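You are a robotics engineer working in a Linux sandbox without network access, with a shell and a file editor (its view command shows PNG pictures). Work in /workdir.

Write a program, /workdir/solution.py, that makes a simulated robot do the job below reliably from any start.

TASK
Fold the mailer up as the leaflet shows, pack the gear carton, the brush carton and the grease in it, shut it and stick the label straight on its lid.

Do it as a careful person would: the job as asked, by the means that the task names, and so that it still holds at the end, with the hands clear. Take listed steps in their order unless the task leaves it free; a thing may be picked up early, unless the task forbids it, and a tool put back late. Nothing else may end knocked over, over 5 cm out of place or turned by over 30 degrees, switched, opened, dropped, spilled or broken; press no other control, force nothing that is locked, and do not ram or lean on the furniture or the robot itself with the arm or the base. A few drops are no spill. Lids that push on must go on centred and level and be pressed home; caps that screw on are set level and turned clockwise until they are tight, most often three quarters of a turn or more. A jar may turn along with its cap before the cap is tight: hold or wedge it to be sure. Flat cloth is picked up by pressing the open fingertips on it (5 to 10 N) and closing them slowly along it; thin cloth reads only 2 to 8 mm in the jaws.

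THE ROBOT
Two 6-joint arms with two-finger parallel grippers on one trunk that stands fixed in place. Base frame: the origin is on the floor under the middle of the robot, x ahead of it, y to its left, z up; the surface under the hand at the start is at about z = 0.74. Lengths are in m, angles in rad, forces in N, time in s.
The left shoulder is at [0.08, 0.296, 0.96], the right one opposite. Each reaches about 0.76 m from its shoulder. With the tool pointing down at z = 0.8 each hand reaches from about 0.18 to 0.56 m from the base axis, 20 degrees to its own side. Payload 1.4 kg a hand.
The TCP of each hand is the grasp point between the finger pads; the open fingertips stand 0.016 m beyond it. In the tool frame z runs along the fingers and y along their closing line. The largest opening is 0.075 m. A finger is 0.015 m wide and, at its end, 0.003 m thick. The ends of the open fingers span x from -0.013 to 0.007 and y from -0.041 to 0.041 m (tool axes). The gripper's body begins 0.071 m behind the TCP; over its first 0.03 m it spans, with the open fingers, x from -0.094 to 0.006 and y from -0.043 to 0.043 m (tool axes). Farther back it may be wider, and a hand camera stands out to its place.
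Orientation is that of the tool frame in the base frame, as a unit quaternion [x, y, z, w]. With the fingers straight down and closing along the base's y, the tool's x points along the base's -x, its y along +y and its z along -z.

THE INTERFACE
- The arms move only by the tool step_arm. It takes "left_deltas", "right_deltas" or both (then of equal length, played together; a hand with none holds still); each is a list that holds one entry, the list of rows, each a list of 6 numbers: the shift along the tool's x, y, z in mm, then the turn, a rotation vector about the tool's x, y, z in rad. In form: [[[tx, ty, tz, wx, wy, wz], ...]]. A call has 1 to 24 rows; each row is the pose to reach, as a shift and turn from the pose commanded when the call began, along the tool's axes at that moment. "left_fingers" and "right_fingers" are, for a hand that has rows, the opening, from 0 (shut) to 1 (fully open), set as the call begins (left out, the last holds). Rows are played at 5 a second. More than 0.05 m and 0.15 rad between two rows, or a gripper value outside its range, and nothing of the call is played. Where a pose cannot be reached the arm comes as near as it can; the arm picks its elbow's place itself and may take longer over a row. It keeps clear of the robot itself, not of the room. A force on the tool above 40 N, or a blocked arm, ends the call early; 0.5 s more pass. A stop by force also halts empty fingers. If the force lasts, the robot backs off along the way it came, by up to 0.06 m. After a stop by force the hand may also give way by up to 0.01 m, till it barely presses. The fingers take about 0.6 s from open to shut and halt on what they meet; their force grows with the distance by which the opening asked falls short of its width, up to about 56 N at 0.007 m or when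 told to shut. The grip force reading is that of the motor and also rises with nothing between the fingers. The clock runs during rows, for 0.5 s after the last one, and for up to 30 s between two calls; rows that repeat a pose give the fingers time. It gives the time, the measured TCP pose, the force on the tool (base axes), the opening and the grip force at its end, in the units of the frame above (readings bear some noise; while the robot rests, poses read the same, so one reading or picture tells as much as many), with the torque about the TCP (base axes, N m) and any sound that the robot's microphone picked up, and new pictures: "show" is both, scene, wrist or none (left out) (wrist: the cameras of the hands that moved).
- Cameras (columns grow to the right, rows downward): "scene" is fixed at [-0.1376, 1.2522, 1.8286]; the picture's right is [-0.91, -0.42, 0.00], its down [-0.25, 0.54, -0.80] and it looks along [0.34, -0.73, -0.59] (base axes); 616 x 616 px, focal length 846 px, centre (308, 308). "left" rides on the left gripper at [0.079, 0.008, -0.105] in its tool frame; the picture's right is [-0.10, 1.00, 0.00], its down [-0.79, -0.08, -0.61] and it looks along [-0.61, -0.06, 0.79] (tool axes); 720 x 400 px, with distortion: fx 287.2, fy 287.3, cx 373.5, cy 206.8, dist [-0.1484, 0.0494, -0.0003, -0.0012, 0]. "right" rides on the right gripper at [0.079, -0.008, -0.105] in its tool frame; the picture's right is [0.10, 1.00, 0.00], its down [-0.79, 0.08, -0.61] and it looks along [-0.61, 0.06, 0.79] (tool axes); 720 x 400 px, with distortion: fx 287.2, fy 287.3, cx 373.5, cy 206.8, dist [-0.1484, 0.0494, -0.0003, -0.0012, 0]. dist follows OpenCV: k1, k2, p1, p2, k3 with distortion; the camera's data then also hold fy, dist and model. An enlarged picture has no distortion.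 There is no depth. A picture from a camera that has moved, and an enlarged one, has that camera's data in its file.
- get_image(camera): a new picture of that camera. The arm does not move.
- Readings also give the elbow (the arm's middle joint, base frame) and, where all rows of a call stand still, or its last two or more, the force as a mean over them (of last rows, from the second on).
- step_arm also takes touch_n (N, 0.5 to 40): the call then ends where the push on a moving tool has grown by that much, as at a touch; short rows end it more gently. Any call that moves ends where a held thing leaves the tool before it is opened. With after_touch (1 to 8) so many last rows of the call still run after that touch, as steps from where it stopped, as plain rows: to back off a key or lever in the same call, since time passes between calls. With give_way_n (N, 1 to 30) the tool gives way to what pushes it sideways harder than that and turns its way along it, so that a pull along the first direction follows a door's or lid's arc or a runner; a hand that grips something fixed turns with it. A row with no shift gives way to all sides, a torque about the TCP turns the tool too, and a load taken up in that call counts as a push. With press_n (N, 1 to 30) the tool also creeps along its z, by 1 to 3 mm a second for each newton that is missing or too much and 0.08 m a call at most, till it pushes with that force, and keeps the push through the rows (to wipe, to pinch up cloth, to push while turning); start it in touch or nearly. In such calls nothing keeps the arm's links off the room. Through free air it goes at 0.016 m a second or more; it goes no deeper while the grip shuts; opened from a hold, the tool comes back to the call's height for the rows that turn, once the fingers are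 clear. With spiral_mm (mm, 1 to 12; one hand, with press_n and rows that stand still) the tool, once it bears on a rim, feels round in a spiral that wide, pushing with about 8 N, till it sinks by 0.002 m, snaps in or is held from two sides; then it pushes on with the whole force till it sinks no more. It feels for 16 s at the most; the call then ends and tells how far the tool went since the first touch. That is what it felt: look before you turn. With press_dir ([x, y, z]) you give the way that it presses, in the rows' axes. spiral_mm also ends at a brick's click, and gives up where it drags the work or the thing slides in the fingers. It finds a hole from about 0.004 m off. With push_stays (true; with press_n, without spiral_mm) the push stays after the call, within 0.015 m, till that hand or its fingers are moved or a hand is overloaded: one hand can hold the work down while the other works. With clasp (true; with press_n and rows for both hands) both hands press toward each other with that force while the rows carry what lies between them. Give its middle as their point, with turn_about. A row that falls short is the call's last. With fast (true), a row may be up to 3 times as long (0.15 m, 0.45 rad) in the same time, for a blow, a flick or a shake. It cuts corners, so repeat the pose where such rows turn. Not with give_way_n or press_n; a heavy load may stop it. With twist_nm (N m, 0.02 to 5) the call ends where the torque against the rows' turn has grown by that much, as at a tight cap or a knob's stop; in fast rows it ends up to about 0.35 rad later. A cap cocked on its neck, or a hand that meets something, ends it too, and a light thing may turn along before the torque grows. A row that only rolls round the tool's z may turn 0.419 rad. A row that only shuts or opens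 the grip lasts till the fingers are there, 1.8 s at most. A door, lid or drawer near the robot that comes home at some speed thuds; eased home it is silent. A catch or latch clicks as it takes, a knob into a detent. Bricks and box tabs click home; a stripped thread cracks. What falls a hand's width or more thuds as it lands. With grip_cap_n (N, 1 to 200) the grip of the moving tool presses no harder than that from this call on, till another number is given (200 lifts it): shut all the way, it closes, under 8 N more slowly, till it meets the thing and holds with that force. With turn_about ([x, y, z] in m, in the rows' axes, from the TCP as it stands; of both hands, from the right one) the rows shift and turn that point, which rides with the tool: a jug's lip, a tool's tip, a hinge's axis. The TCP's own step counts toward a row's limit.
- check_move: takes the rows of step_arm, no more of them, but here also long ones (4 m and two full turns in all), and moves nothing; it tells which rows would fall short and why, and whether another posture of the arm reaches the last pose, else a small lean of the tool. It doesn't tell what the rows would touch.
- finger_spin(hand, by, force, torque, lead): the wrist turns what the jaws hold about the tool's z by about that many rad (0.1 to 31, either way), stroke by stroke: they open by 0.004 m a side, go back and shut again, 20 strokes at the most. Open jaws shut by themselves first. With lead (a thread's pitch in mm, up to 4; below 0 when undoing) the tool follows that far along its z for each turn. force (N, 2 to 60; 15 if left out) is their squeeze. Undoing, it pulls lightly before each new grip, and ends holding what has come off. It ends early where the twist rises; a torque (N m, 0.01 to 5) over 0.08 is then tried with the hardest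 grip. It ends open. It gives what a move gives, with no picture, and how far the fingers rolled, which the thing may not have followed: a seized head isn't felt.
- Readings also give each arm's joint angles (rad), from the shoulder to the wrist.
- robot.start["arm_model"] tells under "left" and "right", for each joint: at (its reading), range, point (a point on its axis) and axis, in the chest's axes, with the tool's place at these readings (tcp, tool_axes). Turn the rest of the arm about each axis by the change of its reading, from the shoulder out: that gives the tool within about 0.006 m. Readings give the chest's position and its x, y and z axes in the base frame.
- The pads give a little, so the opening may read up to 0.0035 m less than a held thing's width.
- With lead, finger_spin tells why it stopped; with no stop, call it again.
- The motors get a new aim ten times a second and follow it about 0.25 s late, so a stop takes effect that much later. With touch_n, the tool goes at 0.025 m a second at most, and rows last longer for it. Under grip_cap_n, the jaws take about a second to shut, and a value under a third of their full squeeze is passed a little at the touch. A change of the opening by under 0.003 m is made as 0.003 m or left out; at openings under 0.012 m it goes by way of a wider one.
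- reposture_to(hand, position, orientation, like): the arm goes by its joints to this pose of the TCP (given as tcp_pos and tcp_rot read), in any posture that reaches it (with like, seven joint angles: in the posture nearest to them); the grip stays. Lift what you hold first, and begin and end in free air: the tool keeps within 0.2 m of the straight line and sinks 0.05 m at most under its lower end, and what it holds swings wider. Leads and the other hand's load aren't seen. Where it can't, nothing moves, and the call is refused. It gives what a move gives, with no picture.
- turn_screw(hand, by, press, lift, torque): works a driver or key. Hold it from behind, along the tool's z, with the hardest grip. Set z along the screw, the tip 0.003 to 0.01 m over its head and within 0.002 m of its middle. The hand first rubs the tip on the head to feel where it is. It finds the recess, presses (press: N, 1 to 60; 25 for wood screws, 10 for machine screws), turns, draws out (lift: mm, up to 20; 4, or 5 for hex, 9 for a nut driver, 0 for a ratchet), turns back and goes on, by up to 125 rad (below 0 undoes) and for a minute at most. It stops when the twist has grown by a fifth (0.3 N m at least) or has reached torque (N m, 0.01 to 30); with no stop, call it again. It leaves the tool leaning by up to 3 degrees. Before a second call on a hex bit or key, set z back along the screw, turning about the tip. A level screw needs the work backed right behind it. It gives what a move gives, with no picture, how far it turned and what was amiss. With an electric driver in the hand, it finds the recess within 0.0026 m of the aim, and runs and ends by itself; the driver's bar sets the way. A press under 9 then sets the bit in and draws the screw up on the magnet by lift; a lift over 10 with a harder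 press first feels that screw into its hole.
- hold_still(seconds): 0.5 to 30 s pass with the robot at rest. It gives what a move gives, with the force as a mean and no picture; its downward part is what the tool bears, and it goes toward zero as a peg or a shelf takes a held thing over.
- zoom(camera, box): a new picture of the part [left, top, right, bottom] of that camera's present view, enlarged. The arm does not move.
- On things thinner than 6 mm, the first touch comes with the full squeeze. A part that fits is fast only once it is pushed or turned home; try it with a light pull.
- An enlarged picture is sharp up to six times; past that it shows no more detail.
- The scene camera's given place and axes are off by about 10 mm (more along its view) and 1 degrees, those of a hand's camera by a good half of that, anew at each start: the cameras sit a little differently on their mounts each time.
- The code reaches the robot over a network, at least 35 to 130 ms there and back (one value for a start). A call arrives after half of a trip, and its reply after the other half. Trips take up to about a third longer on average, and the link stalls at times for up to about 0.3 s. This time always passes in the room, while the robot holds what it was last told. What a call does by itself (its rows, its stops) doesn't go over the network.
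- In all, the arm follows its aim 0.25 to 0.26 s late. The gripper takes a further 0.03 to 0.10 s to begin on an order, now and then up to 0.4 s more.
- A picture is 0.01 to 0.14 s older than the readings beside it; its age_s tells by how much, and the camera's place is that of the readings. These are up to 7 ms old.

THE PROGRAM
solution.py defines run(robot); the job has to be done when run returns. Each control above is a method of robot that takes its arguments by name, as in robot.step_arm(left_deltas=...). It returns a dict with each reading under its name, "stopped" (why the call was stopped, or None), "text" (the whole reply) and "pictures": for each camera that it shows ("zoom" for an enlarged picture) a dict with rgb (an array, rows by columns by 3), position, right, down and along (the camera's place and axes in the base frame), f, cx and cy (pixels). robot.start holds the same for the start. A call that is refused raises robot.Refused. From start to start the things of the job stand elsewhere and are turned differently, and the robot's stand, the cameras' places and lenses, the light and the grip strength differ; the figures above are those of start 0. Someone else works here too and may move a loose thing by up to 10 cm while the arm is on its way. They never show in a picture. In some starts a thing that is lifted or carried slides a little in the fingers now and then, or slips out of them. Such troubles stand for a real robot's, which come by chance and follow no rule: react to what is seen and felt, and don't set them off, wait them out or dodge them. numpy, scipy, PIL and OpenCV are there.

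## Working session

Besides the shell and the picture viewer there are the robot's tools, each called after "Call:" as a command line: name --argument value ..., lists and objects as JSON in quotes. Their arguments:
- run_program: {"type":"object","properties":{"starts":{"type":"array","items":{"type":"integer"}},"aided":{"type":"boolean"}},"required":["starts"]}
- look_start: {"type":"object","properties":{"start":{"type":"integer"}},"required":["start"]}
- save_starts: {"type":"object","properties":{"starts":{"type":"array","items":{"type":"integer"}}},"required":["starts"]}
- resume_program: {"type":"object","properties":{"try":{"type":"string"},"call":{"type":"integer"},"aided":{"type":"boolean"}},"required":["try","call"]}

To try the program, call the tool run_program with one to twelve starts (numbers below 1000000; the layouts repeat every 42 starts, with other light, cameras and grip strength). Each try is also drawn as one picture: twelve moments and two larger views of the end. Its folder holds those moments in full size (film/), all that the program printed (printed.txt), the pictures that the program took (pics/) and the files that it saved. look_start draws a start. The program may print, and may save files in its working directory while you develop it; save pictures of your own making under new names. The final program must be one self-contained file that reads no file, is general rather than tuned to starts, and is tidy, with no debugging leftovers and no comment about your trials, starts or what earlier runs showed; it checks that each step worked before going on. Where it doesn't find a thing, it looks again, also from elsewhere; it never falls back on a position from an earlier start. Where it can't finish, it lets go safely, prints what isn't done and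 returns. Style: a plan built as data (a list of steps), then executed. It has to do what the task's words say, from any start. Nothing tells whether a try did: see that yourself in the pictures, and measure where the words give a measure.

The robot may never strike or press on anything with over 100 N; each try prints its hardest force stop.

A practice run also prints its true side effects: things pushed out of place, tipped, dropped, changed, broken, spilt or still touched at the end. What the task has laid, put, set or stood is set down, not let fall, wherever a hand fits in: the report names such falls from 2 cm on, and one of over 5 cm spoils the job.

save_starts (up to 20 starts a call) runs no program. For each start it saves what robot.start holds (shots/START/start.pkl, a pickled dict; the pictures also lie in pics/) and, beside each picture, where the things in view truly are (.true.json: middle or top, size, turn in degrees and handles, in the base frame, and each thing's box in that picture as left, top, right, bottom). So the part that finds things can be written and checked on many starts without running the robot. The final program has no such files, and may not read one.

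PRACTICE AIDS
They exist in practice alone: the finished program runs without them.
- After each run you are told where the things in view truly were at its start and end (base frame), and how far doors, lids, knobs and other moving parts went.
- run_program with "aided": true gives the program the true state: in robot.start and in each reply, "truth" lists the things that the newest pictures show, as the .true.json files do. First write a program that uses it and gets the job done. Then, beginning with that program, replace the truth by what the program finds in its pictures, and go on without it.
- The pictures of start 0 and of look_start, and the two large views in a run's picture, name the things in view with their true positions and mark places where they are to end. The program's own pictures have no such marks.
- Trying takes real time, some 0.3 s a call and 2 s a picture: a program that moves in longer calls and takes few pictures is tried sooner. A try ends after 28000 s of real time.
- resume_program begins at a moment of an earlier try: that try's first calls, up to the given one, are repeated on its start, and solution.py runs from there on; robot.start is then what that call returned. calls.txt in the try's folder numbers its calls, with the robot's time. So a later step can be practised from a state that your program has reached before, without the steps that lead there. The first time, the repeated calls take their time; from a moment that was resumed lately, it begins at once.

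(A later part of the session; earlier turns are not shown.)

```bash
cd /workdir; cat src/g_moves.py
```

```text
# ---------------------------------------------------------------- folding the walls

def over_finger(under, away, then):
    """The holder lifts its end of the blank, a finger goes under it, and the floor is pressed on the bench again."""
    grip, lean = BRIDGES[0].tip, hinge(np.array([-0.215, 0, 0]), [0, 1, 0], -5.7 * DEG)
    brace = then[1] * [-1, -1, 0]
    return [Move({WORKER: [raised(away, 80), raised(away, 25)]}, fingers={WORKER: 0.0}), Move({HOLDER: grip}, rest=0),
            Move({HOLDER: lean @ grip}, 0.005, lean=lean, span=Bridge.span),
            Move({WORKER: [away, under]}, 0.007),
            Move({HOLDER: [(grip, brace), (grip, brace + press(11))], WORKER: then}, 0.004, lean=np.eye(4))]


def lift_front_moves(angles, peak=78):
    """The finger wedges the wall up by its edge; twice, since a fresh crease is stiff."""
    contact = ("front", (62, -104), (62, -113), {0: (90, 25, -38)})
    path = arc(angles, "front", contact, 28, peak, 3.0, 2.0)
    back = slack(arc(angles, "front", contact, peak - 6, spring_back(peak) - 15))
    under = shifted(path[0][0], 0, -7, 0)
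    away = shifted(under, 0, -22, 0)
    lift = over_finger(under, away, path[0])
    return lift + [Move({WORKER: path[1:]}, 0.006, card={"front": 40}, dwell=1), Move({WORKER: back + [away]}, 0.01)] \
        + lift[1:] + [Move({WORKER: path[1:]}, 0.006, card={"front": peak}, dwell=1),
                      Move({WORKER: back + [shifted(back[-1], 0, -15, 50)]}, 0.012, card={"front": spring_back(peak)})]


def front_moves(angles, peak=148):
    """The finger's flank pushes the wall's edge until the wall is steep, then the fingertips press it down."""
    contact = ("front", (45, -104), (45, -113), {30: (90, 30, -22), 100: (90, 30, -5)})
    path = arc(angles, "front", contact, angles["front"], peak, 2.6, 3.0)
    first = shifted(path[0][0], 0, -8, -2)
    back = slack(arc(angles, "front", contact, peak - 6, spring_back(peak) - 15))
    return [Move({WORKER: [raised(first, 70), raised(first, 8), first]}, fingers={WORKER: 0.0}),
            Move({WORKER: [path[0][0]] + path[:2]}, 0.005), Move({WORKER: path[2:4]}, 0.006),
            Move({WORKER: path[4:8]}, 0.006, card={"front": 85}),
            Move({WORKER: path[8:]}, 0.007, card={"front": peak}, exact=True, dwell=3),
            Move({WORKER: back + [raised(back[-1], 50)]}, 0.015, card={"front": spring_back(peak)})]


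BACK_STANCES = {27: (0, 10, 55), 90: (30, 10, 30), 150: (50, 0, 20)}
TUCK_CONTACT = ("tuck", (55, 242), (77, 242), BACK_STANCES)


def lifting_tuck(angles, last, x=55, inward=0.7):
    """Path that swings the back wall up by the tuck flap, with a push that keeps the finger under the flap.
    The steeper the flap, the lower the fingertips aim, so that its round corner stays above them."""
    path = []
    for back in np.linspace(angles["back"], last, int(np.ceil((last - angles["back"]) / 8)) + 1):
        y = np.interp(back, (27, 60), (241, 228))
        path += arc({**angles, "lid": 9}, "back", ("tuck", (x, y), (77, y), BACK_STANCES), back, back, 1.2)
    return [(tip, push + [-inward, 0, 0]) for tip, push in path]


def lift_back_moves(angles, peak=65):
    under = hand_at(62, 242, 6, BACK_STANCES[27])
    back = slack(arc(angles, "back", TUCK_CONTACT, peak, spring_back(peak) - 14))
    return over_finger(under, shifted(under, 38, 0, 0), (under, np.array([-0.7, 0, 0.5]))) \
        + [Move({WORKER: lifting_tuck({**angles, "back": 4}, peak)}, 0.014, card={"back": peak}, dwell=1),
           Move({WORKER: back + [shifted(back[-1], 50, 0, 15)]}, 0.025, card={"back": spring_back(peak)})]


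def back_moves(angles, peak=150):
    """The finger lifts the tuck flap from its side, slides down the lid and presses the wall."""
    now, stances = angles["back"], BACK_STANCES
    wall = ("back", (50, 102), (50, 102), stances)
    first = arc(angles, "back", TUCK_CONTACT, now - 7, now - 7)[0][0]
    away = shifted(first, 62, 0, 3)
    rise = lifting_tuck({**angles, "back": min(now, 55)}, 90, 36, 0.5)
    over = [arc({**angles, "lid": 3}, "back", ("lid", (50, y), (82, 222), stances), angle, angle, force)[0]
            for y, angle, force in ((185, 112, 1.0), (170, 124, 1.1), (145, 130, 1.4), (120, 133, 2.0))]
    over += arc(angles, "back", wall, 135, 135, 3.0) + arc(angles, "back", wall, peak, peak, 14)
    back = slack(arc(angles, "back", wall, peak - 6, 125))
    back += slack(arc(angles, "back", ("lid", (50, 185), (82, 222), stances), 112, spring_back(peak) - 15))
    return [Move({WORKER: [raised(away, 60), away, first]}, fingers={WORKER: 0.0}),
            Move({WORKER: rise[:3]}, 0.012), Move({WORKER: rise[3:5]}, 0.012), Move({WORKER: rise[5:]}, 0.016, card={"back": 92}),
            Move({WORKER: over[:-1]}, 0.014, card={"back": 140}),
            Move({WORKER: over[-1]}, 0.014, card={"back": peak}, dwell=3),
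            Move({WORKER: back}, 0.02, card={"back": spring_back(peak)}, rest=0),
            Move({WORKER: shifted(back[-1], 60, 0, 20)}, 0.02)]


def ear_moves(angles, end, peak=161):
    """Push an ear round from its outer face, far enough for it to spring back to square."""
    ear, sign = f"right {end} ear", 1 if end == "back" else -1
    stances = {0: (0, 30, 40), 70: (0, 32, 30), 120: (0, 45, 30)} if end == "back" else {0: (100, 45, 0)}
    contact = (ear, (133, 78 * sign), (133, 92 * sign), stances)
    path = arc(angles, ear, contact, angles[ear], peak, 1.0)
    back = slack(arc(angles, ear, contact, peak - 8, 135 if end == "back" else spring_back(peak) - 25))
    first = shifted(path[0][0], 0, 9 * sign, 0)
    if end == "back":
        way_in = [shifted(first, 60, -25, 70), shifted(first, 45, 0, 25), shifted(first, 25, 0, 3)]
    else:
        way_in = [raised(first, 70)]
    return [Move({WORKER: way_in + [first]}, 0.02, fingers={WORKER: 0.0}),
            Move({WORKER: path}, 0.008, card={ear: peak}, exact=True, dwell=2),
            Move({WORKER: back + [raised(back[-1], 55)]}, 0.012,
                 card={"right front ear": angles["right front ear"], ear: spring_back(peak)})]


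def square_back_moves(angles, peak=93):
    """Folding the ears leaves the back wall leaning; a push on the lid's wing stands it up again."""
    contact = ("right wing", (115, 178), (130, 178), {0: (10, 25, 48)})
    path = arc({**angles, "lid": 6, "right wing": 6}, "back", contact, angles["back"], peak, 0.8)
    first = slack(arc(angles, "back", contact, angles["back"] - 8, angles["back"] - 8))[0]
    last = slack(arc(angles, "back", contact, 76, 76))[0]
    return [Move({WORKER: [shifted(first, 60, -50, 30), shifted(first, 45, 0, 15), first]}, fingers={WORKER: 0.0}),
            Move({WORKER: path}, 0.014, card={"back": peak}, exact=True),
            Move({WORKER: [last, shifted(last, 50, 0, 15)]}, 0.012, card={"back": 87})]


SIDE_CONTACT = ("right inner", (190, -10), (212, -10), {15: (0, 25, 40), 50: (0, 30, 42), 90: (0, 38, 22)})
ROLLED = {"right outer": 90, "right top": 82, "right inner": 98}
LOCKED = {**ROLLED, "right front ear": 90, "right back ear": 90}


def raise_side_moves(angles):
    """The holder tips the box back so that a finger gets under the side flap's end and swings it upright."""
    grip, give = WALL_PINCH.tip, 0 if angles["left inner"] > 45 else 12
    tipped = [tilted(HALF_DEPTH, -24 * share) @ hinge(np.array([0, -HALF_DEPTH * MM, 0]), [1, 0, 0], give * share * DEG) @ grip
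              for share in (0, 0.5, 1)]
    path = arc(angles, "right outer", SIDE_CONTACT, 14, 97, 0.9, 0.4)
    back = slack(arc(angles, "right outer", SIDE_CONTACT, 85, 35))
    under = hand_at(198, -26, 7, (0, 25, 42))
    away = shifted(under, 36, 0, 0)
    return [Move({WORKER: [raised(away, 100), raised(away, 50)]}, fingers={WORKER: 0.0}),
            Move({HOLDER: tipped}, 0.006, lean=tilted(HALF_DEPTH, -24)),
            Move({WORKER: [away, under]}, 0.01),
            Move({HOLDER: [tipped[2], tipped[1], raised(grip, 2)], WORKER: [under, raised(under, 5), path[0]]}, 0.005,
                 card={"right outer": 14}, lean=np.eye(4)),
            Move({HOLDER: (grip, press(8))}),
            Move({WORKER: path}, 0.014, card={"right outer": 97}, dwell=2),
            Move({WORKER: back + [shifted(back[-1], 15, 0, 60)]}, 0.025, card={"right outer": 50})]


def astride(width, roll=0):
    return hand_at(96.5 - width / 2, -6, 20, (0, 38, roll), (3, 0))


def rolled(roll):
    top = min(0.7 * roll, 88)
    return {"right outer": 91, "right top": top, "right inner": roll - top}


def rolling(roll, width=52, reach=191):
    """One open fingertip on the inner wall, which is rolled over by so many degrees."""
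    frame = panel_frames(rolled(roll))["right inner"]
    x, _, z = apply(frame, np.array([reach, 0, -1.4]) * MM) / MM + [0, 0, 1.4]
    tip = hand_at(x + np.interp(roll, (60, 110), (2.5, 0)), -6, z, (0, 38, np.interp(roll, (0, 70), (22, 0))), (3, width / 2))
    return tip, np.interp(roll, (0, 40), (1, 2.2)) * frame[:3, 2] if roll < 125 else press(2.5)


def roll_flap_moves(angles):
    """One finger stands the side flap up and rolls its inner wall over."""
    roll = angles["right top"] + angles["right inner"]
    if roll < 30:
        rise = arc({**angles, **rolled(0)}, "right outer", SIDE_CONTACT, min(angles["right outer"], 55) - 7, 91, 0.8)
    else:
        rise = arc(angles, "right outer", SIDE_CONTACT[:3] + ({0: (0, 38, 10)},), min(angles["right outer"], 80) - 7, 91, 0.8)
    rise = [(tip @ pose([0, -0.026, 0]), push) for tip, push in rise]
    first, rolls = rise[0][0], np.linspace(10 if roll < 30 else roll, 100, 10)
    return [Move({WORKER: [shifted(first, 45, 0, 45), shifted(first, 25, 0, 15), first]}, fingers={WORKER: 0.052}, grip_cap_n=200),
            Move({WORKER: rise}, 0.014, card={"right outer": 91})] \
        + [Move({WORKER: [rolling(roll) for roll in part]}, 0.007, card=rolled(part[-1])) for part in (rolls[:5], rolls[5:])]


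def catch_roll_moves(angles):
    """A rolled wall that has sprung open is stood up from outside, with the other finger beyond its edge."""
    def outside(outer):
        x, _, z = apply(panel_frames({"right outer": outer})["right outer"], np.array([142, 0, -1.4]) * MM) / MM
        return hand_at(x + 8 * np.cos(outer * DEG), -6, z, (0, 38, 0), (3, -37))

    now = min(angles["right outer"], 90)
    first = shifted(outside(now), 4, 0, 0)
    return [Move({WORKER: [raised(first, 60), first]}, 0.012, {WORKER: 0.074}, grip_cap_n=200),
            Move({WORKER: [(outside(outer), np.array([-1.2, 0, 0])) for outer in np.linspace(now, 91, 5)]}, 0.006, card=rolled(117)),
            Move({WORKER: shifted(outside(91), 7, 0, 0)}, 0.003, {WORKER: 0.06})]


def lock_side_moves(angles):
    """The fingers shut gently on the rolled wall, so that its tabs drop into their slots."""
    roll, grip = angles["right top"] + angles["right inner"], astride(12)
    if angles["right outer"] > 75 and roll > 110:
        moves = [Move({WORKER: [raised(grip, 95), raised(grip, 50)]}, fingers={WORKER: 0.036}, grip_cap_n=200),
                 Move({WORKER: grip}, 0.008)]
    else:
        moves = roll_flap_moves(angles) if roll < 95 else catch_roll_moves(angles)
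        moves += [Move({WORKER: rolling(*stage)}, 0.005, {WORKER: stage[1] * MM})
                  for stage in ((120, 48, 195), (138, 42, 200), (152, 36, 206))]
        moves += [Move({WORKER: (astride(27), press(1))}, 0.003, {WORKER: 0.027})]
    return moves + [Move({WORKER: (astride(23), press(1))}, 0.003, {WORKER: 0.023}),
                    Move({WORKER: (astride(19), press(1))}, 0.003, {WORKER: 0.019}, ROLLED, clicks=2),
                    Move({WORKER: astride(14)}, 0.003, {WORKER: 0.014}, clicks=2),
                    Move({WORKER: (grip, press(2))}, fingers={WORKER: 0.0}, clicks=2, grip_cap_n=20, rest=4)] \
        + [Move({WORKER: (astride(12, -roll), press(4))}, 0.004, clicks=2) for roll in (4, 8, 12)] \
        + [Move({WORKER: grip}, 0.01, {WORKER: 0.024}, grip_cap_n=200, rest=2),
           Move({WORKER: [raised(grip, 54), raised(grip, 80)]}, 0.015)]


def click_side_moves():
    """A press on the top of the rolled wall drives its tabs home."""
    top = hand_at(87.5, 0, 62, (0, 38, 0), CORNER)
    return [Move({WORKER: [raised(top, 45), raised(top, 8)]}, 0.012, {WORKER: 0.003}, exact=True, rest=3),
            Move({WORKER: top}, 0.003)] \
        + [Move({WORKER: (top, press(force))}, 0.005, clicks=2, rest=2) for force in (5, 9)] \
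        + [Move({WORKER: [raised(top, 4), raised(top, 50)]}, 0.02)]


# ---------------------------------------------------------------- packing

def opening_for(width):
    return min(width + 0.032, 0.075)


def hover_move(grasp, width):
    return Move({WORKER: raised(grasp, 70)}, fingers={WORKER: opening_for(width)}, grip_cap_n=200, rest=2)


def pick_moves(grasp, width):
    return [Move({WORKER: raised(grasp, 35)}, rest=0), Move({WORKER: grasp}, 0.008),
            Move({WORKER: grasp}, fingers={WORKER: 0.0}, span=(width - 0.007, width + 0.003), grip_cap_n=18, rest=6),
            Move({WORKER: [raised(grasp, 15), raised(grasp, 35)]}, 0.015, span=(width - 0.007, width + 0.003), carrying=True)]


def put_moves(grasp, width, rise):
    return [Move({WORKER: [raised(grasp, rise), raised(grasp, 15)]}, 0.02, carrying=True),
            Move({WORKER: (grasp, press(1))}, 0.004, carrying=True),
            Move({WORKER: grasp}, fingers={WORKER: width + 0.008}, grip_cap_n=200, rest=2),
            Move({WORKER: [raised(grasp, 25), raised(grasp, max(rise, 60))]}, 0.015)]


# ---------------------------------------------------------------- wings, tuck flap and lid

def wing_moves(angles, peak=152):
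    """Push a wing round from behind, far enough for it to spring back to about square."""
    wing = "right wing"
    contact = (wing, (121, 181), (130, 181), {0: (90, 45, 0), 90: (75, 45, -12), 150: (55, 50, -15)})
    path = arc(angles, wing, contact, angles[wing], peak, 1.8)
    back = slack(arc(angles, wing, contact, peak - 8, spring_back(peak) - 25))
    first = shifted(path[0][0], 0, 10, 0)
    return [Move({WORKER: [shifted(first, 60, -30, 20), shifted(first, 45, 0, 10), first]}, 0.02, {WORKER: 0.0}),
            Move({WORKER: path}, 0.008, card={wing: peak}, exact=True, dwell=2),
            Move({WORKER: back + [shifted(back[-1], 50, -20, 20)]}, 0.012, card={wing: spring_back(peak)})]


def bend_tuck_moves(angles, peak=74):
    rest = spring_back(peak)
    return [Move({HOLDER: [(TUCK_PINCH.bent(bend), press(3)) for bend in np.linspace(0, peak, 9)]}, 0.012,
                 card={"tuck": peak}, dwell=2),
            Move({HOLDER: [TUCK_PINCH.bent(bend) for bend in np.linspace(peak, rest, 5)]}, 0.012, card={"tuck": rest})]


def on_tuck(angles, lid, tuck, force=0.0):
    """The worker's fingertips on the tuck flap's face; the push has a part toward the crease, to hold the lid up."""
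    frame = panel_frames({**angles, "lid": lid, "tuck": tuck})["tuck"]
    tip = behind(frame, "tuck", (0, 255), (0, 275), (75, 50, -15))
    return tip, force * (frame[:3, 2] - frame[:3, 1] * max(0.0, np.cos(tuck * DEG)))


def lower_lid_moves(angles):
    """Swing the lid down far enough for it to spring back to half open."""
    now = angles["tuck"]
    first = on_tuck(angles, angles["lid"] - 4, now)[0]
    down = [on_tuck(angles, lid, now + lid / 6, 0.3 + lid / 110) for lid in np.linspace(angles["lid"], 76, 9)]
    up = [on_tuck(angles, lid, now)[0] for lid in (66, 55, 42, 34)]
    return [Move({WORKER: [shifted(first, 110, 0, 25), shifted(first, 30, 0, 20), first]}, 0.02, {WORKER: 0.0}),
            Move({WORKER: down}, 0.014, card={"lid": 76}, dwell=1),
            Move({WORKER: up + [shifted(up[-1], 20, -45, 0)]}, 0.014, card={"lid": 41})]


def curl_tuck_moves(angles, peak=136):
    """The shut fingers' flaring flank pushes the tuck flap's edge toward the lid's hinge, which bends the flap under."""
    def on_edge(lid, tuck, roll, force=0.0):
        _, y, z = apply(panel_frames({**angles, "lid": lid, "tuck": tuck})["tuck"], [0, 0.2755, 0]) / MM
        return hand_at(-14, y - 12 + roll / 2, z - 22, (90, 40, -roll)), force * unit(np.array([0, HALF_DEPTH - y, WALL - z]))

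    path = [on_edge(*stage) for stage in np.linspace((angles["lid"], angles["tuck"], 6, 0.8), (40, 110, 6, 2.8), 9)]
    deep = [on_edge(*stage) for stage in np.linspace((39, 118, 9, 2.9), (33, peak, 19, 3.2), 4)]
    back = slack([on_edge(*stage) for stage in ((36, 120, 10), (38, 100, 6), (38, spring_back(peak) - 8, 6))])
    first = shifted(path[0][0], 0, -12, 8)
    return [Move({WORKER: [raised(first, 40), first]}, 0.015, {WORKER: 0.0}),
            Move(BACKSTOP.bracing(path[:5]), 0.005), Move(BACKSTOP.bracing(path[5:]), 0.005, card={"tuck": 110}),
            Move(BACKSTOP.bracing(deep), 0.005, card={"lid": 33, "tuck": peak}, dwell=1),
            Move(BACKSTOP.bracing(back + [shifted(back[-1], 0, -12, 0), shifted(back[-1], 0, -12, 55)]), 0.01,
                 card={"lid": 38, "tuck": spring_back(peak)})]


def tuck_in_moves(angles, peak=117):
    """One fingertip on the flap's face takes the lid down and curls the flap; the other then sinks the lid,
    so that the flap goes in behind the front wall."""
    def leading(y, z, width=54, roll=18):
        return hand_at(12, y, z, (88, 40, -roll), (CORNER[0], width / 2))

    def curling(lid, tuck, force=0.0, down=0.0):
        face = panel_frames({**angles, "lid": lid, "tuck": tuck})["tuck"]
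        _, y, z = apply(face, [0, 0.265, -CARD / 2]) / MM
        return leading(y, z + 1.4), force * face[:3, 2] + press(down)

    lid, now = angles["lid"], angles["tuck"]
    low, first = min(lid + 16, 58), curling(lid - 4, now)[0]
    dip = [curling(*stage) for stage in ((lid, now, 0.3), ((lid + low) / 2, now + 2, 1.0), (low, now + 12, 1.7))]
    curl = [curling(*stage) for stage in np.linspace((low, now + 24, 2.1, 0.4), (55, peak, 2.4, 1.4), 3)]
    moves = [Move({WORKER: [shifted(first, 0, -10, 20), first]}, 0.012, {WORKER: 0.054}),
             Move(BACKSTOP.bracing(dip), 0.005),
             Move(BACKSTOP.bracing(curl), 0.005, card={"lid": 55, "tuck": peak}, firm=True)]
    for y, z, width, roll, forth, down in ((-44, 70, 53, 17, 1.6, 3), (-47, 64, 51, 15, 1.0, 4.2), (-55, 63, 48, 12, 0.4, 4.2)):
        last = leading(y + 0.6 * (peak - 117), z, width, roll), np.array([0, forth, -down])
        moves.append(Move(BACKSTOP.bracing(last), 0.003, {WORKER: width * MM}, firm=True))
    last = leading(-70, 60, 48, 10)
    return moves + [Move(BACKSTOP.bracing((last, press(3))), 0.003, card={"lid": 78, "tuck": 94}),
                    Move({WORKER: [last, raised(last, 20), shifted(last, 0, -10, 60)]}, 0.008)]


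def press_lid_moves(angles):
    contact = ("lid", (0, 208), (0, 208), {0: (60, 35, -10)})
    path = arc({**angles, "tuck": 95}, "lid", contact, angles["lid"] - 6, 90, 2.0)
    return [Move({WORKER: [shifted(path[0][0], 0, -45, 15), raised(path[0][0], 15)]}, 0.02, {WORKER: 0.0}),
            Move({WORKER: path}, 0.005, card={"lid": 91, "tuck": 88}), Move({WORKER: (path[-1][0], press(5))}, 0.005, dwell=2),
            Move({WORKER: [path[-1][0], raised(path[-1][0], 40)]}, 0.008)]


# ---------------------------------------------------------------- the label
# Label frame: origin in the middle of the end that stands out over the feeder, y along the label, z up.

LABEL_WIDTH, LABEL_LENGTH = 0.056, 0.080
LID_TOP = pose([0, 0, 57.2 * MM], turn([2.2 * DEG, 0, 0]))
LABEL_MIDDLE, OVERHANG, GRIPPED = 20.7, 26.7, 12.0


def label_pinch(reach, rise, slope, skew):
    """Fingertip pose in the label frame: so far in from the end and so high (mm), pointing down the slope."""
    return pose(np.array([0, reach, rise]) * MM, hand_axes(90, skew, slope - 90))


def take_label_moves(slope, skew):
    """The lower finger goes under the label's free end and bends it up at the feeder's edge while the jaws shut."""
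    def lifting(bend, width):
        cos, sin = np.cos(slope * DEG), np.sin(slope * DEG)
        return label_pinch(OVERHANG * (1 - np.cos(bend * DEG)) + GRIPPED * cos + width / 2 * sin,
                           OVERHANG * np.sin(bend * DEG) - GRIPPED * sin + width / 2 * cos, slope, skew)

    width = max(24.0, (6 + GRIPPED * np.sin(slope * DEG)) / np.cos(slope * DEG))
    away, pinch = shifted(lifting(0, width), 0, -30, 0), lifting(slope, 0)
    return [Move({WORKER: [raised(away, 30), away]}, fingers={WORKER: width * MM}, grip_cap_n=200),
            Move({WORKER: lifting(0, width)}, 0.005),
            Move({WORKER: lifting(slope / 2, width / 2)}, 0.003, {WORKER: width / 2 * MM}),
            Move({WORKER: lifting(slope, width / 2)}, 0.003),
            Move({WORKER: pinch}, 0.01, {WORKER: 0.0}, rest=4),
            Move({WORKER: shifted(pinch, 0, 3, 10)}, 0.003),
            Move({WORKER: shifted(pinch, 0, 10, 33)}, 0.004),
            Move({WORKER: shifted(pinch, 0, 10, 78)}, 0.005, {WORKER: 0.0})]


def lay_label_moves(place, side, skew, slope=48):
    """Set the label's far end down and lower the rest about it. The other hand then holds it on the lid,
    while the lower finger is drawn off its glue."""
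    def holding(angle, *shift):
        free = LABEL_LENGTH / MM - GRIPPED
        at = label_pinch(GRIPPED + free * (1 - np.cos(angle * DEG)) + (slope - angle) / 40, free * np.sin(angle * DEG), slope - 3, skew)
        return place @ (shifted(at @ pose([0, -0.005, 0]), *shift) if shift else at)

    touch, pin = holding(slope + 2), pose(apply(place, [0, 0.058, 0])) @ hand_at(0, 0, 1.4, (-90 * side, 30, 0), CORNER)
    aside, low = shifted(pin, -85 * side, 45, 40), max(5, -skew / 3)
    return [Move({WORKER: [raised(touch, 30), raised(touch, 10)]}, 0.02, carrying=True),
            Move({HOLDER: aside}, fingers={HOLDER: 0.024}, rest=0, carrying=True),
            Move({WORKER: [holding(angle) for angle in np.linspace(slope + 2, low, 7)]}, 0.003, carrying=True),
            Move({HOLDER: [shifted(pin, -30 * side, 0, 25), raised(pin, 12)]}, 0.012, rest=0),
            Move({HOLDER: [pin, (pin, press(5))]}, 0.004),
            Move({WORKER: holding(low, 0, 0, 0)}, fingers={WORKER: 0.01}, rest=2),
            Move({WORKER: holding(low, 0, -12, -1)}, 0.002), Move({WORKER: holding(low, 0, -30, 0)}, 0.003),
            Move({WORKER: holding(low, 0, -45, 50)}, 0.012),
            Move({HOLDER: [pin, raised(pin, 15), aside]}, 0.012, rest=0)]


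def smooth_label_moves(place):
    """Dab the label down from its far end to its near end."""
    tips = [pose(apply(place, [0, y * MM, 0])) @ hand_at(0, 0, 1.4, (0, 15, 0), CORNER) for y in (72, 56, 40, 24, 7)]
    moves = [Move({WORKER: raised(tips[0], 40)}, fingers={WORKER: 0.028})]
    for tip in tips:
        moves += [Move({WORKER: raised(tip, 10)}, 0.02, rest=0), Move({WORKER: [tip, (tip, press(4))]}, 0.005),
                  Move({WORKER: [tip, raised(tip, 10)]}, 0.01, rest=0)]
    return moves + [Move({WORKER: raised(tips[-1], 50)})]
```

```bash
cd /workdir; cat src/m_job.py src/n_survey.py
```

```text
# ---------------------------------------------------------------- the robot at work

def apart(a, b):
    """How far two poses on the bench differ, a turn counting as its sweep at 0.15 m."""
    return max(np.linalg.norm((a - b)[:2, 3]), 0.15 * abs(wrap(heading(a) - heading(b))))


Cargo = namedtuple("Cargo", "name grasp origin")
BENCH_GRID = np.mgrid[0.22:0.73:0.04, -0.5:0.53:0.04, BENCH:BENCH + 1].reshape(3, -1).T
PATCH = np.vstack([_disc(diameter, 0)[::4] for diameter in (35, 80, 140)])
BOX_INSIDE = np.mgrid[-80:81:4, -48:49:4, 16:17].reshape(3, -1).T * MM


class Job:
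    """What the robot knows of the bench, and its means to look and to act."""

    def __init__(self, robot):
        self.rig = Rig(robot)
        self.scene_view = View(robot.start["pictures"]["scene"])
        self.survey = Survey(self.rig.arms, self.scene_view.frame)
        self.room = Room(self.rig.arms)
        self.pilot = Pilot(self.rig, self.room, self.scene_view.frame[:3, 3])
        self.berths, self.grip, self.anchor, self.cargo = {}, None, None, None
        self.locked, self.packed, self.packing_cast = set(), set(), None

    # ---- looking

    def camera_pose(self, camera):
        return self.survey.scene if camera == "scene" else self.rig.arms[camera].tip @ self.rig.arms[camera].camera

    def look(self, camera):
        view = self.rig.look(camera)
        view.frame, view.camera = self.camera_pose(camera), camera
        return view

    def zoom(self, points):
        """An enlarged scene picture of these points."""
        side = self.scene_view.rgb.shape[0]
        pixels = np.nan_to_num(self.scene_view.project(points, self.survey.scene))
        half = np.clip(np.ptp(pixels, axis=0).max() / 2 + 12, side / 10, side / 2 - 1)
        middle = np.clip((pixels.min(0) + pixels.max(0)) / 2, half, side - half)
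        view = self.rig.zoom("scene", np.r_[middle - half, middle + half])
        view.frame, view.camera = self.survey.scene @ inverse(self.survey.given) @ view.frame, "scene"
        return view

    def look_at(self, name, points, nearest=0.22, farthest=0.36, tried=()):
        self.fly(name, self.pilot.vantage(name, points, nearest, farthest, tried), 0.0, rest=2)
        return self.look(name)

    def card_points(self, creases=()):
        """Points on the mailer, more of them on what these creases swing."""
        frames = panel_frames(self.room.angles)
        return np.vstack([apply(self.room.box @ frames[name], CARD_POINTS[name][::24 if name in creases else 90])
                          for name in PANELS])

    def sightings(self, *views):
        balls = np.vstack([self.pilot.bulk(name)[0] for name in HANDS]).astype(float)
        return [Sighting(view, balls, 2.5 if view.camera in self.holders else 1.0) for view in views]

    def measure(self, sightings, creases=()):
        """Fit the mailer to some pictures, searching all round if it has been moved; returns the fit if it is sound."""
        room = self.room
        fit = MailerFit(sightings, room.box, room.angles, creases, self.locked)
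        if not fit.sound:
            sightings = sightings + self.sightings(self.look("scene"))
            fit = max([fit] + [MailerFit(sightings, box, room.angles, creases, self.locked)
                               for box in likely_places(sightings, room.box, room.angles)], key=lambda fit: fit.score)
        if fit.sound:
            room.box, room.angles = fit.flat, fit.angles
            return fit

    def inspect(self, name, creases=()):
        """Measure the mailer, and above all these creases, with a free hand's camera and the others.
        What doesn't show well is looked at again from elsewhere."""
        sightings, eyes, unseen, fit = [], [], creases, None
        for _ in range(3):
            points = self.card_points(unseen)
            view = self.look_at(name, points, tried=eyes)
            eyes.append(view.frame[:3, 3])
            sightings = sightings[:1] * bool(fit) + self.sightings(view, self.zoom(points), *map(self.look, self.holders))
            fit = self.measure(sightings, creases)
            unseen = fit.unseen(creases) if fit else creases
            if fit and (not unseen or len(eyes) > 1):
                break
        if not fit:
            raise Failed("the mailer can't be made out")

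    def notice(self, name, view):
        """Look for an item or the label in a picture, near its last place first."""
        kind, room = KINDS[name], self.room
        last = room.place_of(name)
        place = None if last is None else spot(view, kind, last[:2, 3] - 0.06, last[:2, 3] + 0.06)
        if place is None:
            place = spot(view, kind, (0.18, -0.6), (0.78, 0.6))
        if place is None:
            return False
        if name == "label":
            place = place @ flat_pose(0, 0, np.pi * (place[0, 1] < 0))
            room.label = place @ pose([0, -LABEL_LENGTH / 2, kind.size[2]])
            room.feeder = Thing(place @ pose([0, 0.0425, 0]), (0.12, 0.118, 0.075))
        else:
            turned = 0.0 if last is None else heading(last) - heading(place)
            turned = turned if kind.ring is not None else np.pi * round(turned / np.pi)
            room.items[name] = Thing(place @ flat_pose(0, 0, turned), kind.size)
        return True

    def find(self, name):
        """Search for an item or the label: at its last place, from the scene camera, then wherever it may have been missed."""
        known, grid, eyes = self.room.place_of(name), BENCH_GRID + UP * KINDS[name].size[2], []
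        odds = np.where(grid[:, 1] * self.rig.arms[LABELLER if name == "label" else PACKER].side > 0, 1.0, 0.2)

        def from_hand(place):
            view = self.look_at(HANDS[int(place[1] < 0)], place + PATCH, 0.25, 0.42, eyes[-1:])
            eyes.append(view.frame[:3, 3])
            whole = in_wrist_view(view.frame[None], (grid[:, None] + _disc(90, 0)[::8]).reshape(-1, 3)).reshape(-1, 4).all(1)
            odds[whole & (np.linalg.norm(grid - eyes[-1], axis=1) < 0.45)] *= 0.1
            return view

        def from_scene():
            for hand in HANDS:
                self.park(hand)
            self.rig.wait(0.5)
            return self.look("scene")

        def likeliest():
            near = np.linalg.norm(grid[:, None] - grid, axis=2) < 0.1
            best = (near @ odds).argmax()
            odds[near[best]] *= 0.5
            return from_hand(grid[best])

        for look in ([partial(from_hand, known[:3, 3])] * 2 if known is not None else []) + [from_scene] + [likeliest] * 16:
            with suppress(Failed):
                if self.notice(name, look()):
                    return
        raise Failed(f"the {name} is nowhere to be seen")

    # ---- moving

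    @property
    def holders(self):
        return [self.grip.cast.hand(role) for role in self.grip.hold.roles] if self.grip else []

    def park(self, name):
        if name not in self.berths:
            self.berths[name] = self.pilot.berth(name)
        if np.abs(self.rig.arms[name].aim - self.berths[name]).max() > 0.05:
            self.pilot.fly(name, self.berths[name], 0.0, rest=0)

    def make_way(self, name, tips):
        """Park the other hand if it is idle and in the way of these poses."""
        other = other_hand(name)
        q = self.rig.arms[name].linkage.joints(np.array(tips))
        if other not in self.holders and (ball_gaps(self.pilot.bulk(name, q, 0.04), self.pilot.bulk(other)) < 0.03).any():
            self.park(other)

    def fly(self, name, goal, width=None, rest=0):
        self.make_way(name, [blend(self.rig.arms[name].aim, goal, 0.5), goal])
        self.pilot.fly(name, goal, width, rest)

    def play(self, moves, frame=None):
        """Play moves given in a frame: the box's unless told otherwise, and for a hand that holds on, its anchor."""
        frame, clicks = self.room.box if frame is None else frame, self.rig.clicks
        frames = {name: self.anchor if name in self.holders and self.grip.hold is not BACKSTOP else frame for name in HANDS}
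        movers = [name for name in HANDS if any(name in move.paths for move in moves)]
        if len(movers) == 1:
            self.make_way(movers[0], [frames[movers[0]] @ tip for move in moves for tip, _ in move.paths[movers[0]]])
        arrived = set(self.holders)
        for move in moves:
            if move.clicks and self.rig.clicks >= clicks + move.clicks:
                continue
            paths = {name: [(frames[name] @ tip, frames[name][:3, :3] @ push) for tip, push in path]
                     for name, path in move.paths.items()}
            for name in [name for name in paths if name not in arrived]:
                arrived.add(name)
                if np.abs(self.rig.arms[name].aim - paths[name][0][0]).max() > 0.05:
                    self.pilot.fly(name, paths[name][0][0], move.fingers.get(name))
            self.rig.move(paths, move.pace, move.fingers, **move.options)
            self.room.angles = {**self.room.angles, **move.card}
            for name, path in paths.items():
                self.verify(name, move, *path[-1])
                if move.taps:
                    frames[name] = self.room.box = self.feel(name, path[-1][0], move.taps) @ frames[name]
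            if move.dwell:
                self.rig.wait(move.dwell)

    def verify(self, name, move, tip, push):
        arm = self.rig.arms[name]
        if move.exact:
            self.rig.settle(name, tip, push)
        if move.firm and name not in self.holders and np.linalg.norm((arm.aim - arm.tip)[:3, 3]) > 0.012:
            raise Failed(f"the {name} hand slid off")
        if move.span and not move.span[0] < arm.width < move.span[1]:
            raise Failed(f"the {name} hand has no proper grip")

    def feel(self, name, over, offsets):
        """Tap the card at these offsets ahead of a pose till the fingertips sink into slots; returns the shift to there."""
        arm, heights = self.rig.arms[name], []
        for offset in offsets:
            shift = pose(-unit(over[:3, 0] * [1, 1, 0]) * offset * MM)
            down = raised(shift @ over, -3)
            self.rig.move({name: [shift @ over, shift @ over, down, (down, press(4))]}, 0.005, rest=2)
            heights.append(arm.tip[2, 3])
            if heights[-1] < np.median(heights[:-1] or heights) - 1 * MM:
                return shift
            self.rig.move({name: [down, shift @ over]}, 0.005, rest=0)
        raise Failed(f"the {name} hand doesn't find the slots")

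    def approach(self, name, moves):
        """Go to where a hand's moves begin and look at the mailer from there, since someone may have moved it."""
        first = next(move for move in moves if name in move.paths)
        for _ in range(3):
            seen = self.room.box
            self.fly(name, seen @ first.paths[name][0][0], 0.0, rest=2)
            if not self.measure(self.sightings(self.look(name), self.zoom(self.card_points()))):
                self.inspect(name)
            if apart(seen, self.room.box) < 0.015:
                break

    def take(self, grip):
        if grip == self.grip:
            return
        self.leave()
        if grip.hold:
            cast, hold = grip
            self.approach(cast.hand(HOLDER), cast.moves(hold.take(cast.angles(self.room.angles))))
            self.play(cast.moves(hold.take(cast.angles(self.room.angles))))
            self.grip, self.anchor = grip, self.room.box

    def leave(self):
        if self.grip:
            self.play(self.grip.cast.moves(self.grip.hold.leave(self.grip.cast.angles(self.room.angles))))
            self.grip = None

    def carry(self, leg):
        """Take the mailer along a leg of its route, and correct what it then is off by."""
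        cast, hold = leg.grip
        self.take(leg.grip)
        if WORKER not in hold.roles:
            self.park(cast.worker)
        for boxes in (leg.boxes[1:], leg.boxes[-1:]):
            mirror = MIRROR if cast.side < 0 else np.eye(4)
            shifts = [inverse(self.anchor) @ box @ inverse(self.room.box) @ self.anchor for box in boxes]
            self.play(cast.moves([hold.carry([mirror @ shift @ mirror for shift in shifts])]))
            self.anchor, self.room.box = self.anchor @ shifts[-1], boxes[-1]
            self.play(cast.moves(hold.take(self.room.angles)[-1:]))
            if WORKER in hold.roles:
                self.leave()
            self.inspect(cast.worker)
            if self.grip is None or apart(self.room.box, boxes[-1]) < 0.006:
                break

    def pick_up(self, name, choose):
        """Hover over an item till it is seen to lie still, then lift it. Choose gives a grasp and what goes with it."""
        for _ in range(4):
            grasp, rest = choose()
            planned, cast = self.room.items[name].frame, Cast(grasp.hand, 1)
            self.play(cast.moves([hover_move(grasp.tip, grasp.width)]), planned @ grasp.skew)
            if not self.notice(name, self.look(grasp.hand)):
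                self.find(name)
            elif apart(planned, self.room.items[name].frame) < 0.02:
                place = self.room.items[name].frame @ grasp.skew
                self.play(cast.moves(pick_moves(grasp.tip, grasp.width)), place)
                self.pilot.loads[grasp.hand], self.cargo = ITEM_LOAD, Cargo(name, grasp, place)
                del self.room.items[name]
                return rest
        raise Failed(f"the {name} doesn't lie where it was seen")

    def unload(self):
        self.pilot.loads[self.cargo.grasp.hand], self.cargo = NO_LOAD, None

    def put_on_bench(self, place):
        name, grasp, _ = self.cargo
        self.play(Cast(grasp.hand, 1).moves(put_moves(grasp.tip, grasp.width, 35)), place)
        self.unload()
        self.room.items[name] = Thing(place, KINDS[name].size)

    def set_aside(self, name, box, angles, sweeps):
        self.leave()
        self.put_on_bench(self.pick_up(name, partial(side_place, self.room, name, box, angles, sweeps)))

    def locate(self, name):
        """Find out where an item that has left the hand has got to: into the box, or else onto the bench."""
        inside, eyes = apply(self.room.box, BOX_INSIDE), []
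        for _ in range(2 if len(self.locked) == 2 * len(LOCKED) else 0):
            view = self.look_at(min(HANDS, key=self.pilot.distance_to_box), inside[::23], 0.2, 0.3, eyes)
            eyes.append(view.frame[:3, 3])
            if KINDS[name].shows(view.colours(view.project(inside)[None])).sum() > 18:
                self.packed.add(name)
                return
        self.find(name)
        if (np.abs(apply(inverse(self.room.box), self.room.items[name].frame[:3, 3])) < BOX_INSIDE.max(0))[:2].all() and eyes:
            self.packed.add(name)
            del self.room.items[name]

    # ---- after a setback

    def lift_clear(self, name):
        """Take the load off a hand that is near something, open it unless it carries, and lift it."""
        arm = self.rig.arms[name]
        if self.pilot.gaps(name, arm.posture[None], arm.width)[0] < 0.02:
            width = min(arm.width + 0.018, 0.075) if arm.width > 0.0005 else 0.0
            with suppress(Failed):
                self.rig.move({name: arm.tip}, fingers={} if len(self.pilot.loads[name]) else {name: width}, grip_cap_n=200, rest=2)
            way = UP if len(self.pilot.loads[name]) else unit(UP - arm.aim[:3, 2])
            for _ in range(3):
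                with suppress(Failed):
                    self.rig.move({name: pose(0.025 * way) @ arm.aim}, 0.013, rest=0)

    def let_go(self):
        """Free both hands: the mailer is set down, and an item that is still in the fingers goes back to its place."""
        if self.cargo:
            arm = self.rig.arms[self.cargo.grasp.hand]
            if arm.width < self.cargo.grasp.width + 0.004:
                self.rig.move({arm.name: arm.aim}, fingers={arm.name: 0.0}, grip_cap_n=18, rest=6)
            if not 0.012 < arm.width < self.cargo.grasp.width + 0.004:
                self.unload()
        holder = self.grip.cast.hand(HOLDER) if self.grip and WORKER not in self.grip.hold.roles else None
        for name in HANDS:
            if name != holder:
                self.lift_clear(name)
        if holder:
            held = self.rig.arms[holder].aim @ inverse(self.grip.cast.tip(self.grip.hold.tip))
            if held[2, 2] > 0.98 and apart(held, self.anchor) > 0.02:
                self.anchor = self.room.box = flat_pose(*held[:2, 3], heading(held), self.anchor[2, 3])
            try:
                self.leave()
            except Failed:
                self.lift_clear(holder)
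        self.grip = None
        if self.cargo:
            self.put_on_bench(self.cargo.origin)

    def take_stock(self, creases):
        """Look the mailer over, and find any item that has gone astray."""
        self.inspect(min((name for name in HANDS if not len(self.pilot.loads[name])), key=self.pilot.distance_to_box), creases)
        for name in ITEMS:
            if name not in self.room.items and name not in self.packed:
                self.locate(name)


# ---------------------------------------------------------------- getting to know the bench and the arms

def sight_blank(job, view, camera):
    """If a picture shows the flat blank, add it to the survey; returns how far from its known place it seemed."""
    survey = job.survey
    found = lock_on_blank(view, view.frame, survey.blank() if survey.places else None)
    if not found:
        return None
    seen = view.frame @ inverse(found[0])
    if not survey.places:
        survey.new_place(seen)
    off = apart(seen, survey.blank())
    if camera == "scene" and off > 0.005 and any(sighting[0] == "scene" for sighting in survey.sightings):
        survey.new_place(seen)
    elif camera != "scene" and off > 0.02 and len(survey.sightings) > 3:
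        sight_blank(job, job.look("scene"), "scene")
    survey.add(camera, *found)
    survey.solve()
    job.room.box = survey.blank()
    return off


def find_blank(job):
    """Find the flat blank in the first pictures, park the hands and look again."""
    views = {camera: View(picture) for camera, picture in job.rig.robot.start["pictures"].items()}
    for camera in ("scene",) + HANDS:
        sight_blank(job, views[camera], camera)
    job.pilot.ceiling = BENCH + 0.06
    for name in HANDS:
        job.park(name)
    job.rig.wait(0.5)
    sight_blank(job, job.look("scene"), "scene")
    for name in HANDS * 2:
        if job.room.box is None:
            sight_blank(job, job.look_at(name, [0.4, 0, BENCH] + _disc(400, 0), 0.3, 0.42), name)
    if job.room.box is None:
        raise Failed("the mailer is nowhere to be seen")
    sight_blank(job, job.zoom(job.card_points()), "scene")


def note_limits(job, views):
    edge, leaflet = bench_limits(views)
    job.room.edge = edge or TRUNK[0].frame[0, 3] + TRUNK[0].half[0] + 0.02
    job.room.leaflet = leaflet or Thing(job.room.box @ flat_pose(0, 0, -heading(job.room.box)) @ pose([0.38, 0, 0]), (0.15, 0.7, 0.3))


def calibrate(job, name, pictures=12):
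    """Look at the blank from the postures that tell most about an arm's errors; returns the pictures."""
    arm, random, count = job.rig.arms[name], job.pilot.random, 2500
    places = random.uniform([0.24, -0.08, 0.83], [0.52, 0.26, 0.90], (count, 3)) * [1, arm.side, 1]
    radials = np.degrees(np.arctan2(*(places[:, :2] - arm.linkage.foot).T[::-1]))
    stances = random.uniform([-100, 0, -140], [100, 50, 140], (count, 3)) + radials[:, None] * [1, 0, 1]
    tips = np.array([pose(place, tool_axes(*stance)) for place, stance in zip(places, stances)])
    tips = tips[in_wrist_view(tips @ arm.camera, apply(job.room.box, RIM_POINTS[::4])).mean(1) > 0.5]
    tips, postures = job.pilot.usable(name, tips, 0.025, 120)
    slopes = [arm.camera_model(q)[1] / np.array([6e-4] * 3 + [1.5e-3] * 3)[:, None] for q in postures]
    first, views, used = HANDS.index(name) * len(ERROR_MEAN), [], np.zeros(len(tips), bool)
    while len(views) < pictures and used.sum() < min(len(tips), 2 * pictures):
        covariance = job.survey.covariance[first:, first:][:len(ERROR_MEAN), :len(ERROR_MEAN)]
        gains = np.array([np.linalg.slogdet(np.eye(6) + slope @ covariance @ slope.T)[1] for slope in slopes])
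        k = (gains - 0.3 * job.pilot.effort(name, postures) - 99 * used).argmax()
        used[k] = True
        with suppress(Failed):
            job.fly(name, tips[k], 0.0, rest=2)
            view = job.look(name)
            if sight_blank(job, view, name) is not None:
                view.frame = job.camera_pose(name)
                views.append(view)
    job.park(name)
    return views


def get_ready(job):
    """Measure the bench, the arms' errors and the places of all things."""
    find_blank(job)
    note_limits(job, [job.look("scene")])
    views = [view for name in HANDS for view in calibrate(job, name)[-5:]]
    job.rig.wait(0.5)
    views.append(job.look("scene"))
    sight_blank(job, views[-1], "scene")
    note_limits(job, views)
    missing = [name for name in KINDS if not any(job.notice(name, view) for view in reversed(views))]
    for name in sorted(missing, key=lambda name: name != "label"):
        job.find(name)
    job.pilot.ceiling = BENCH
```

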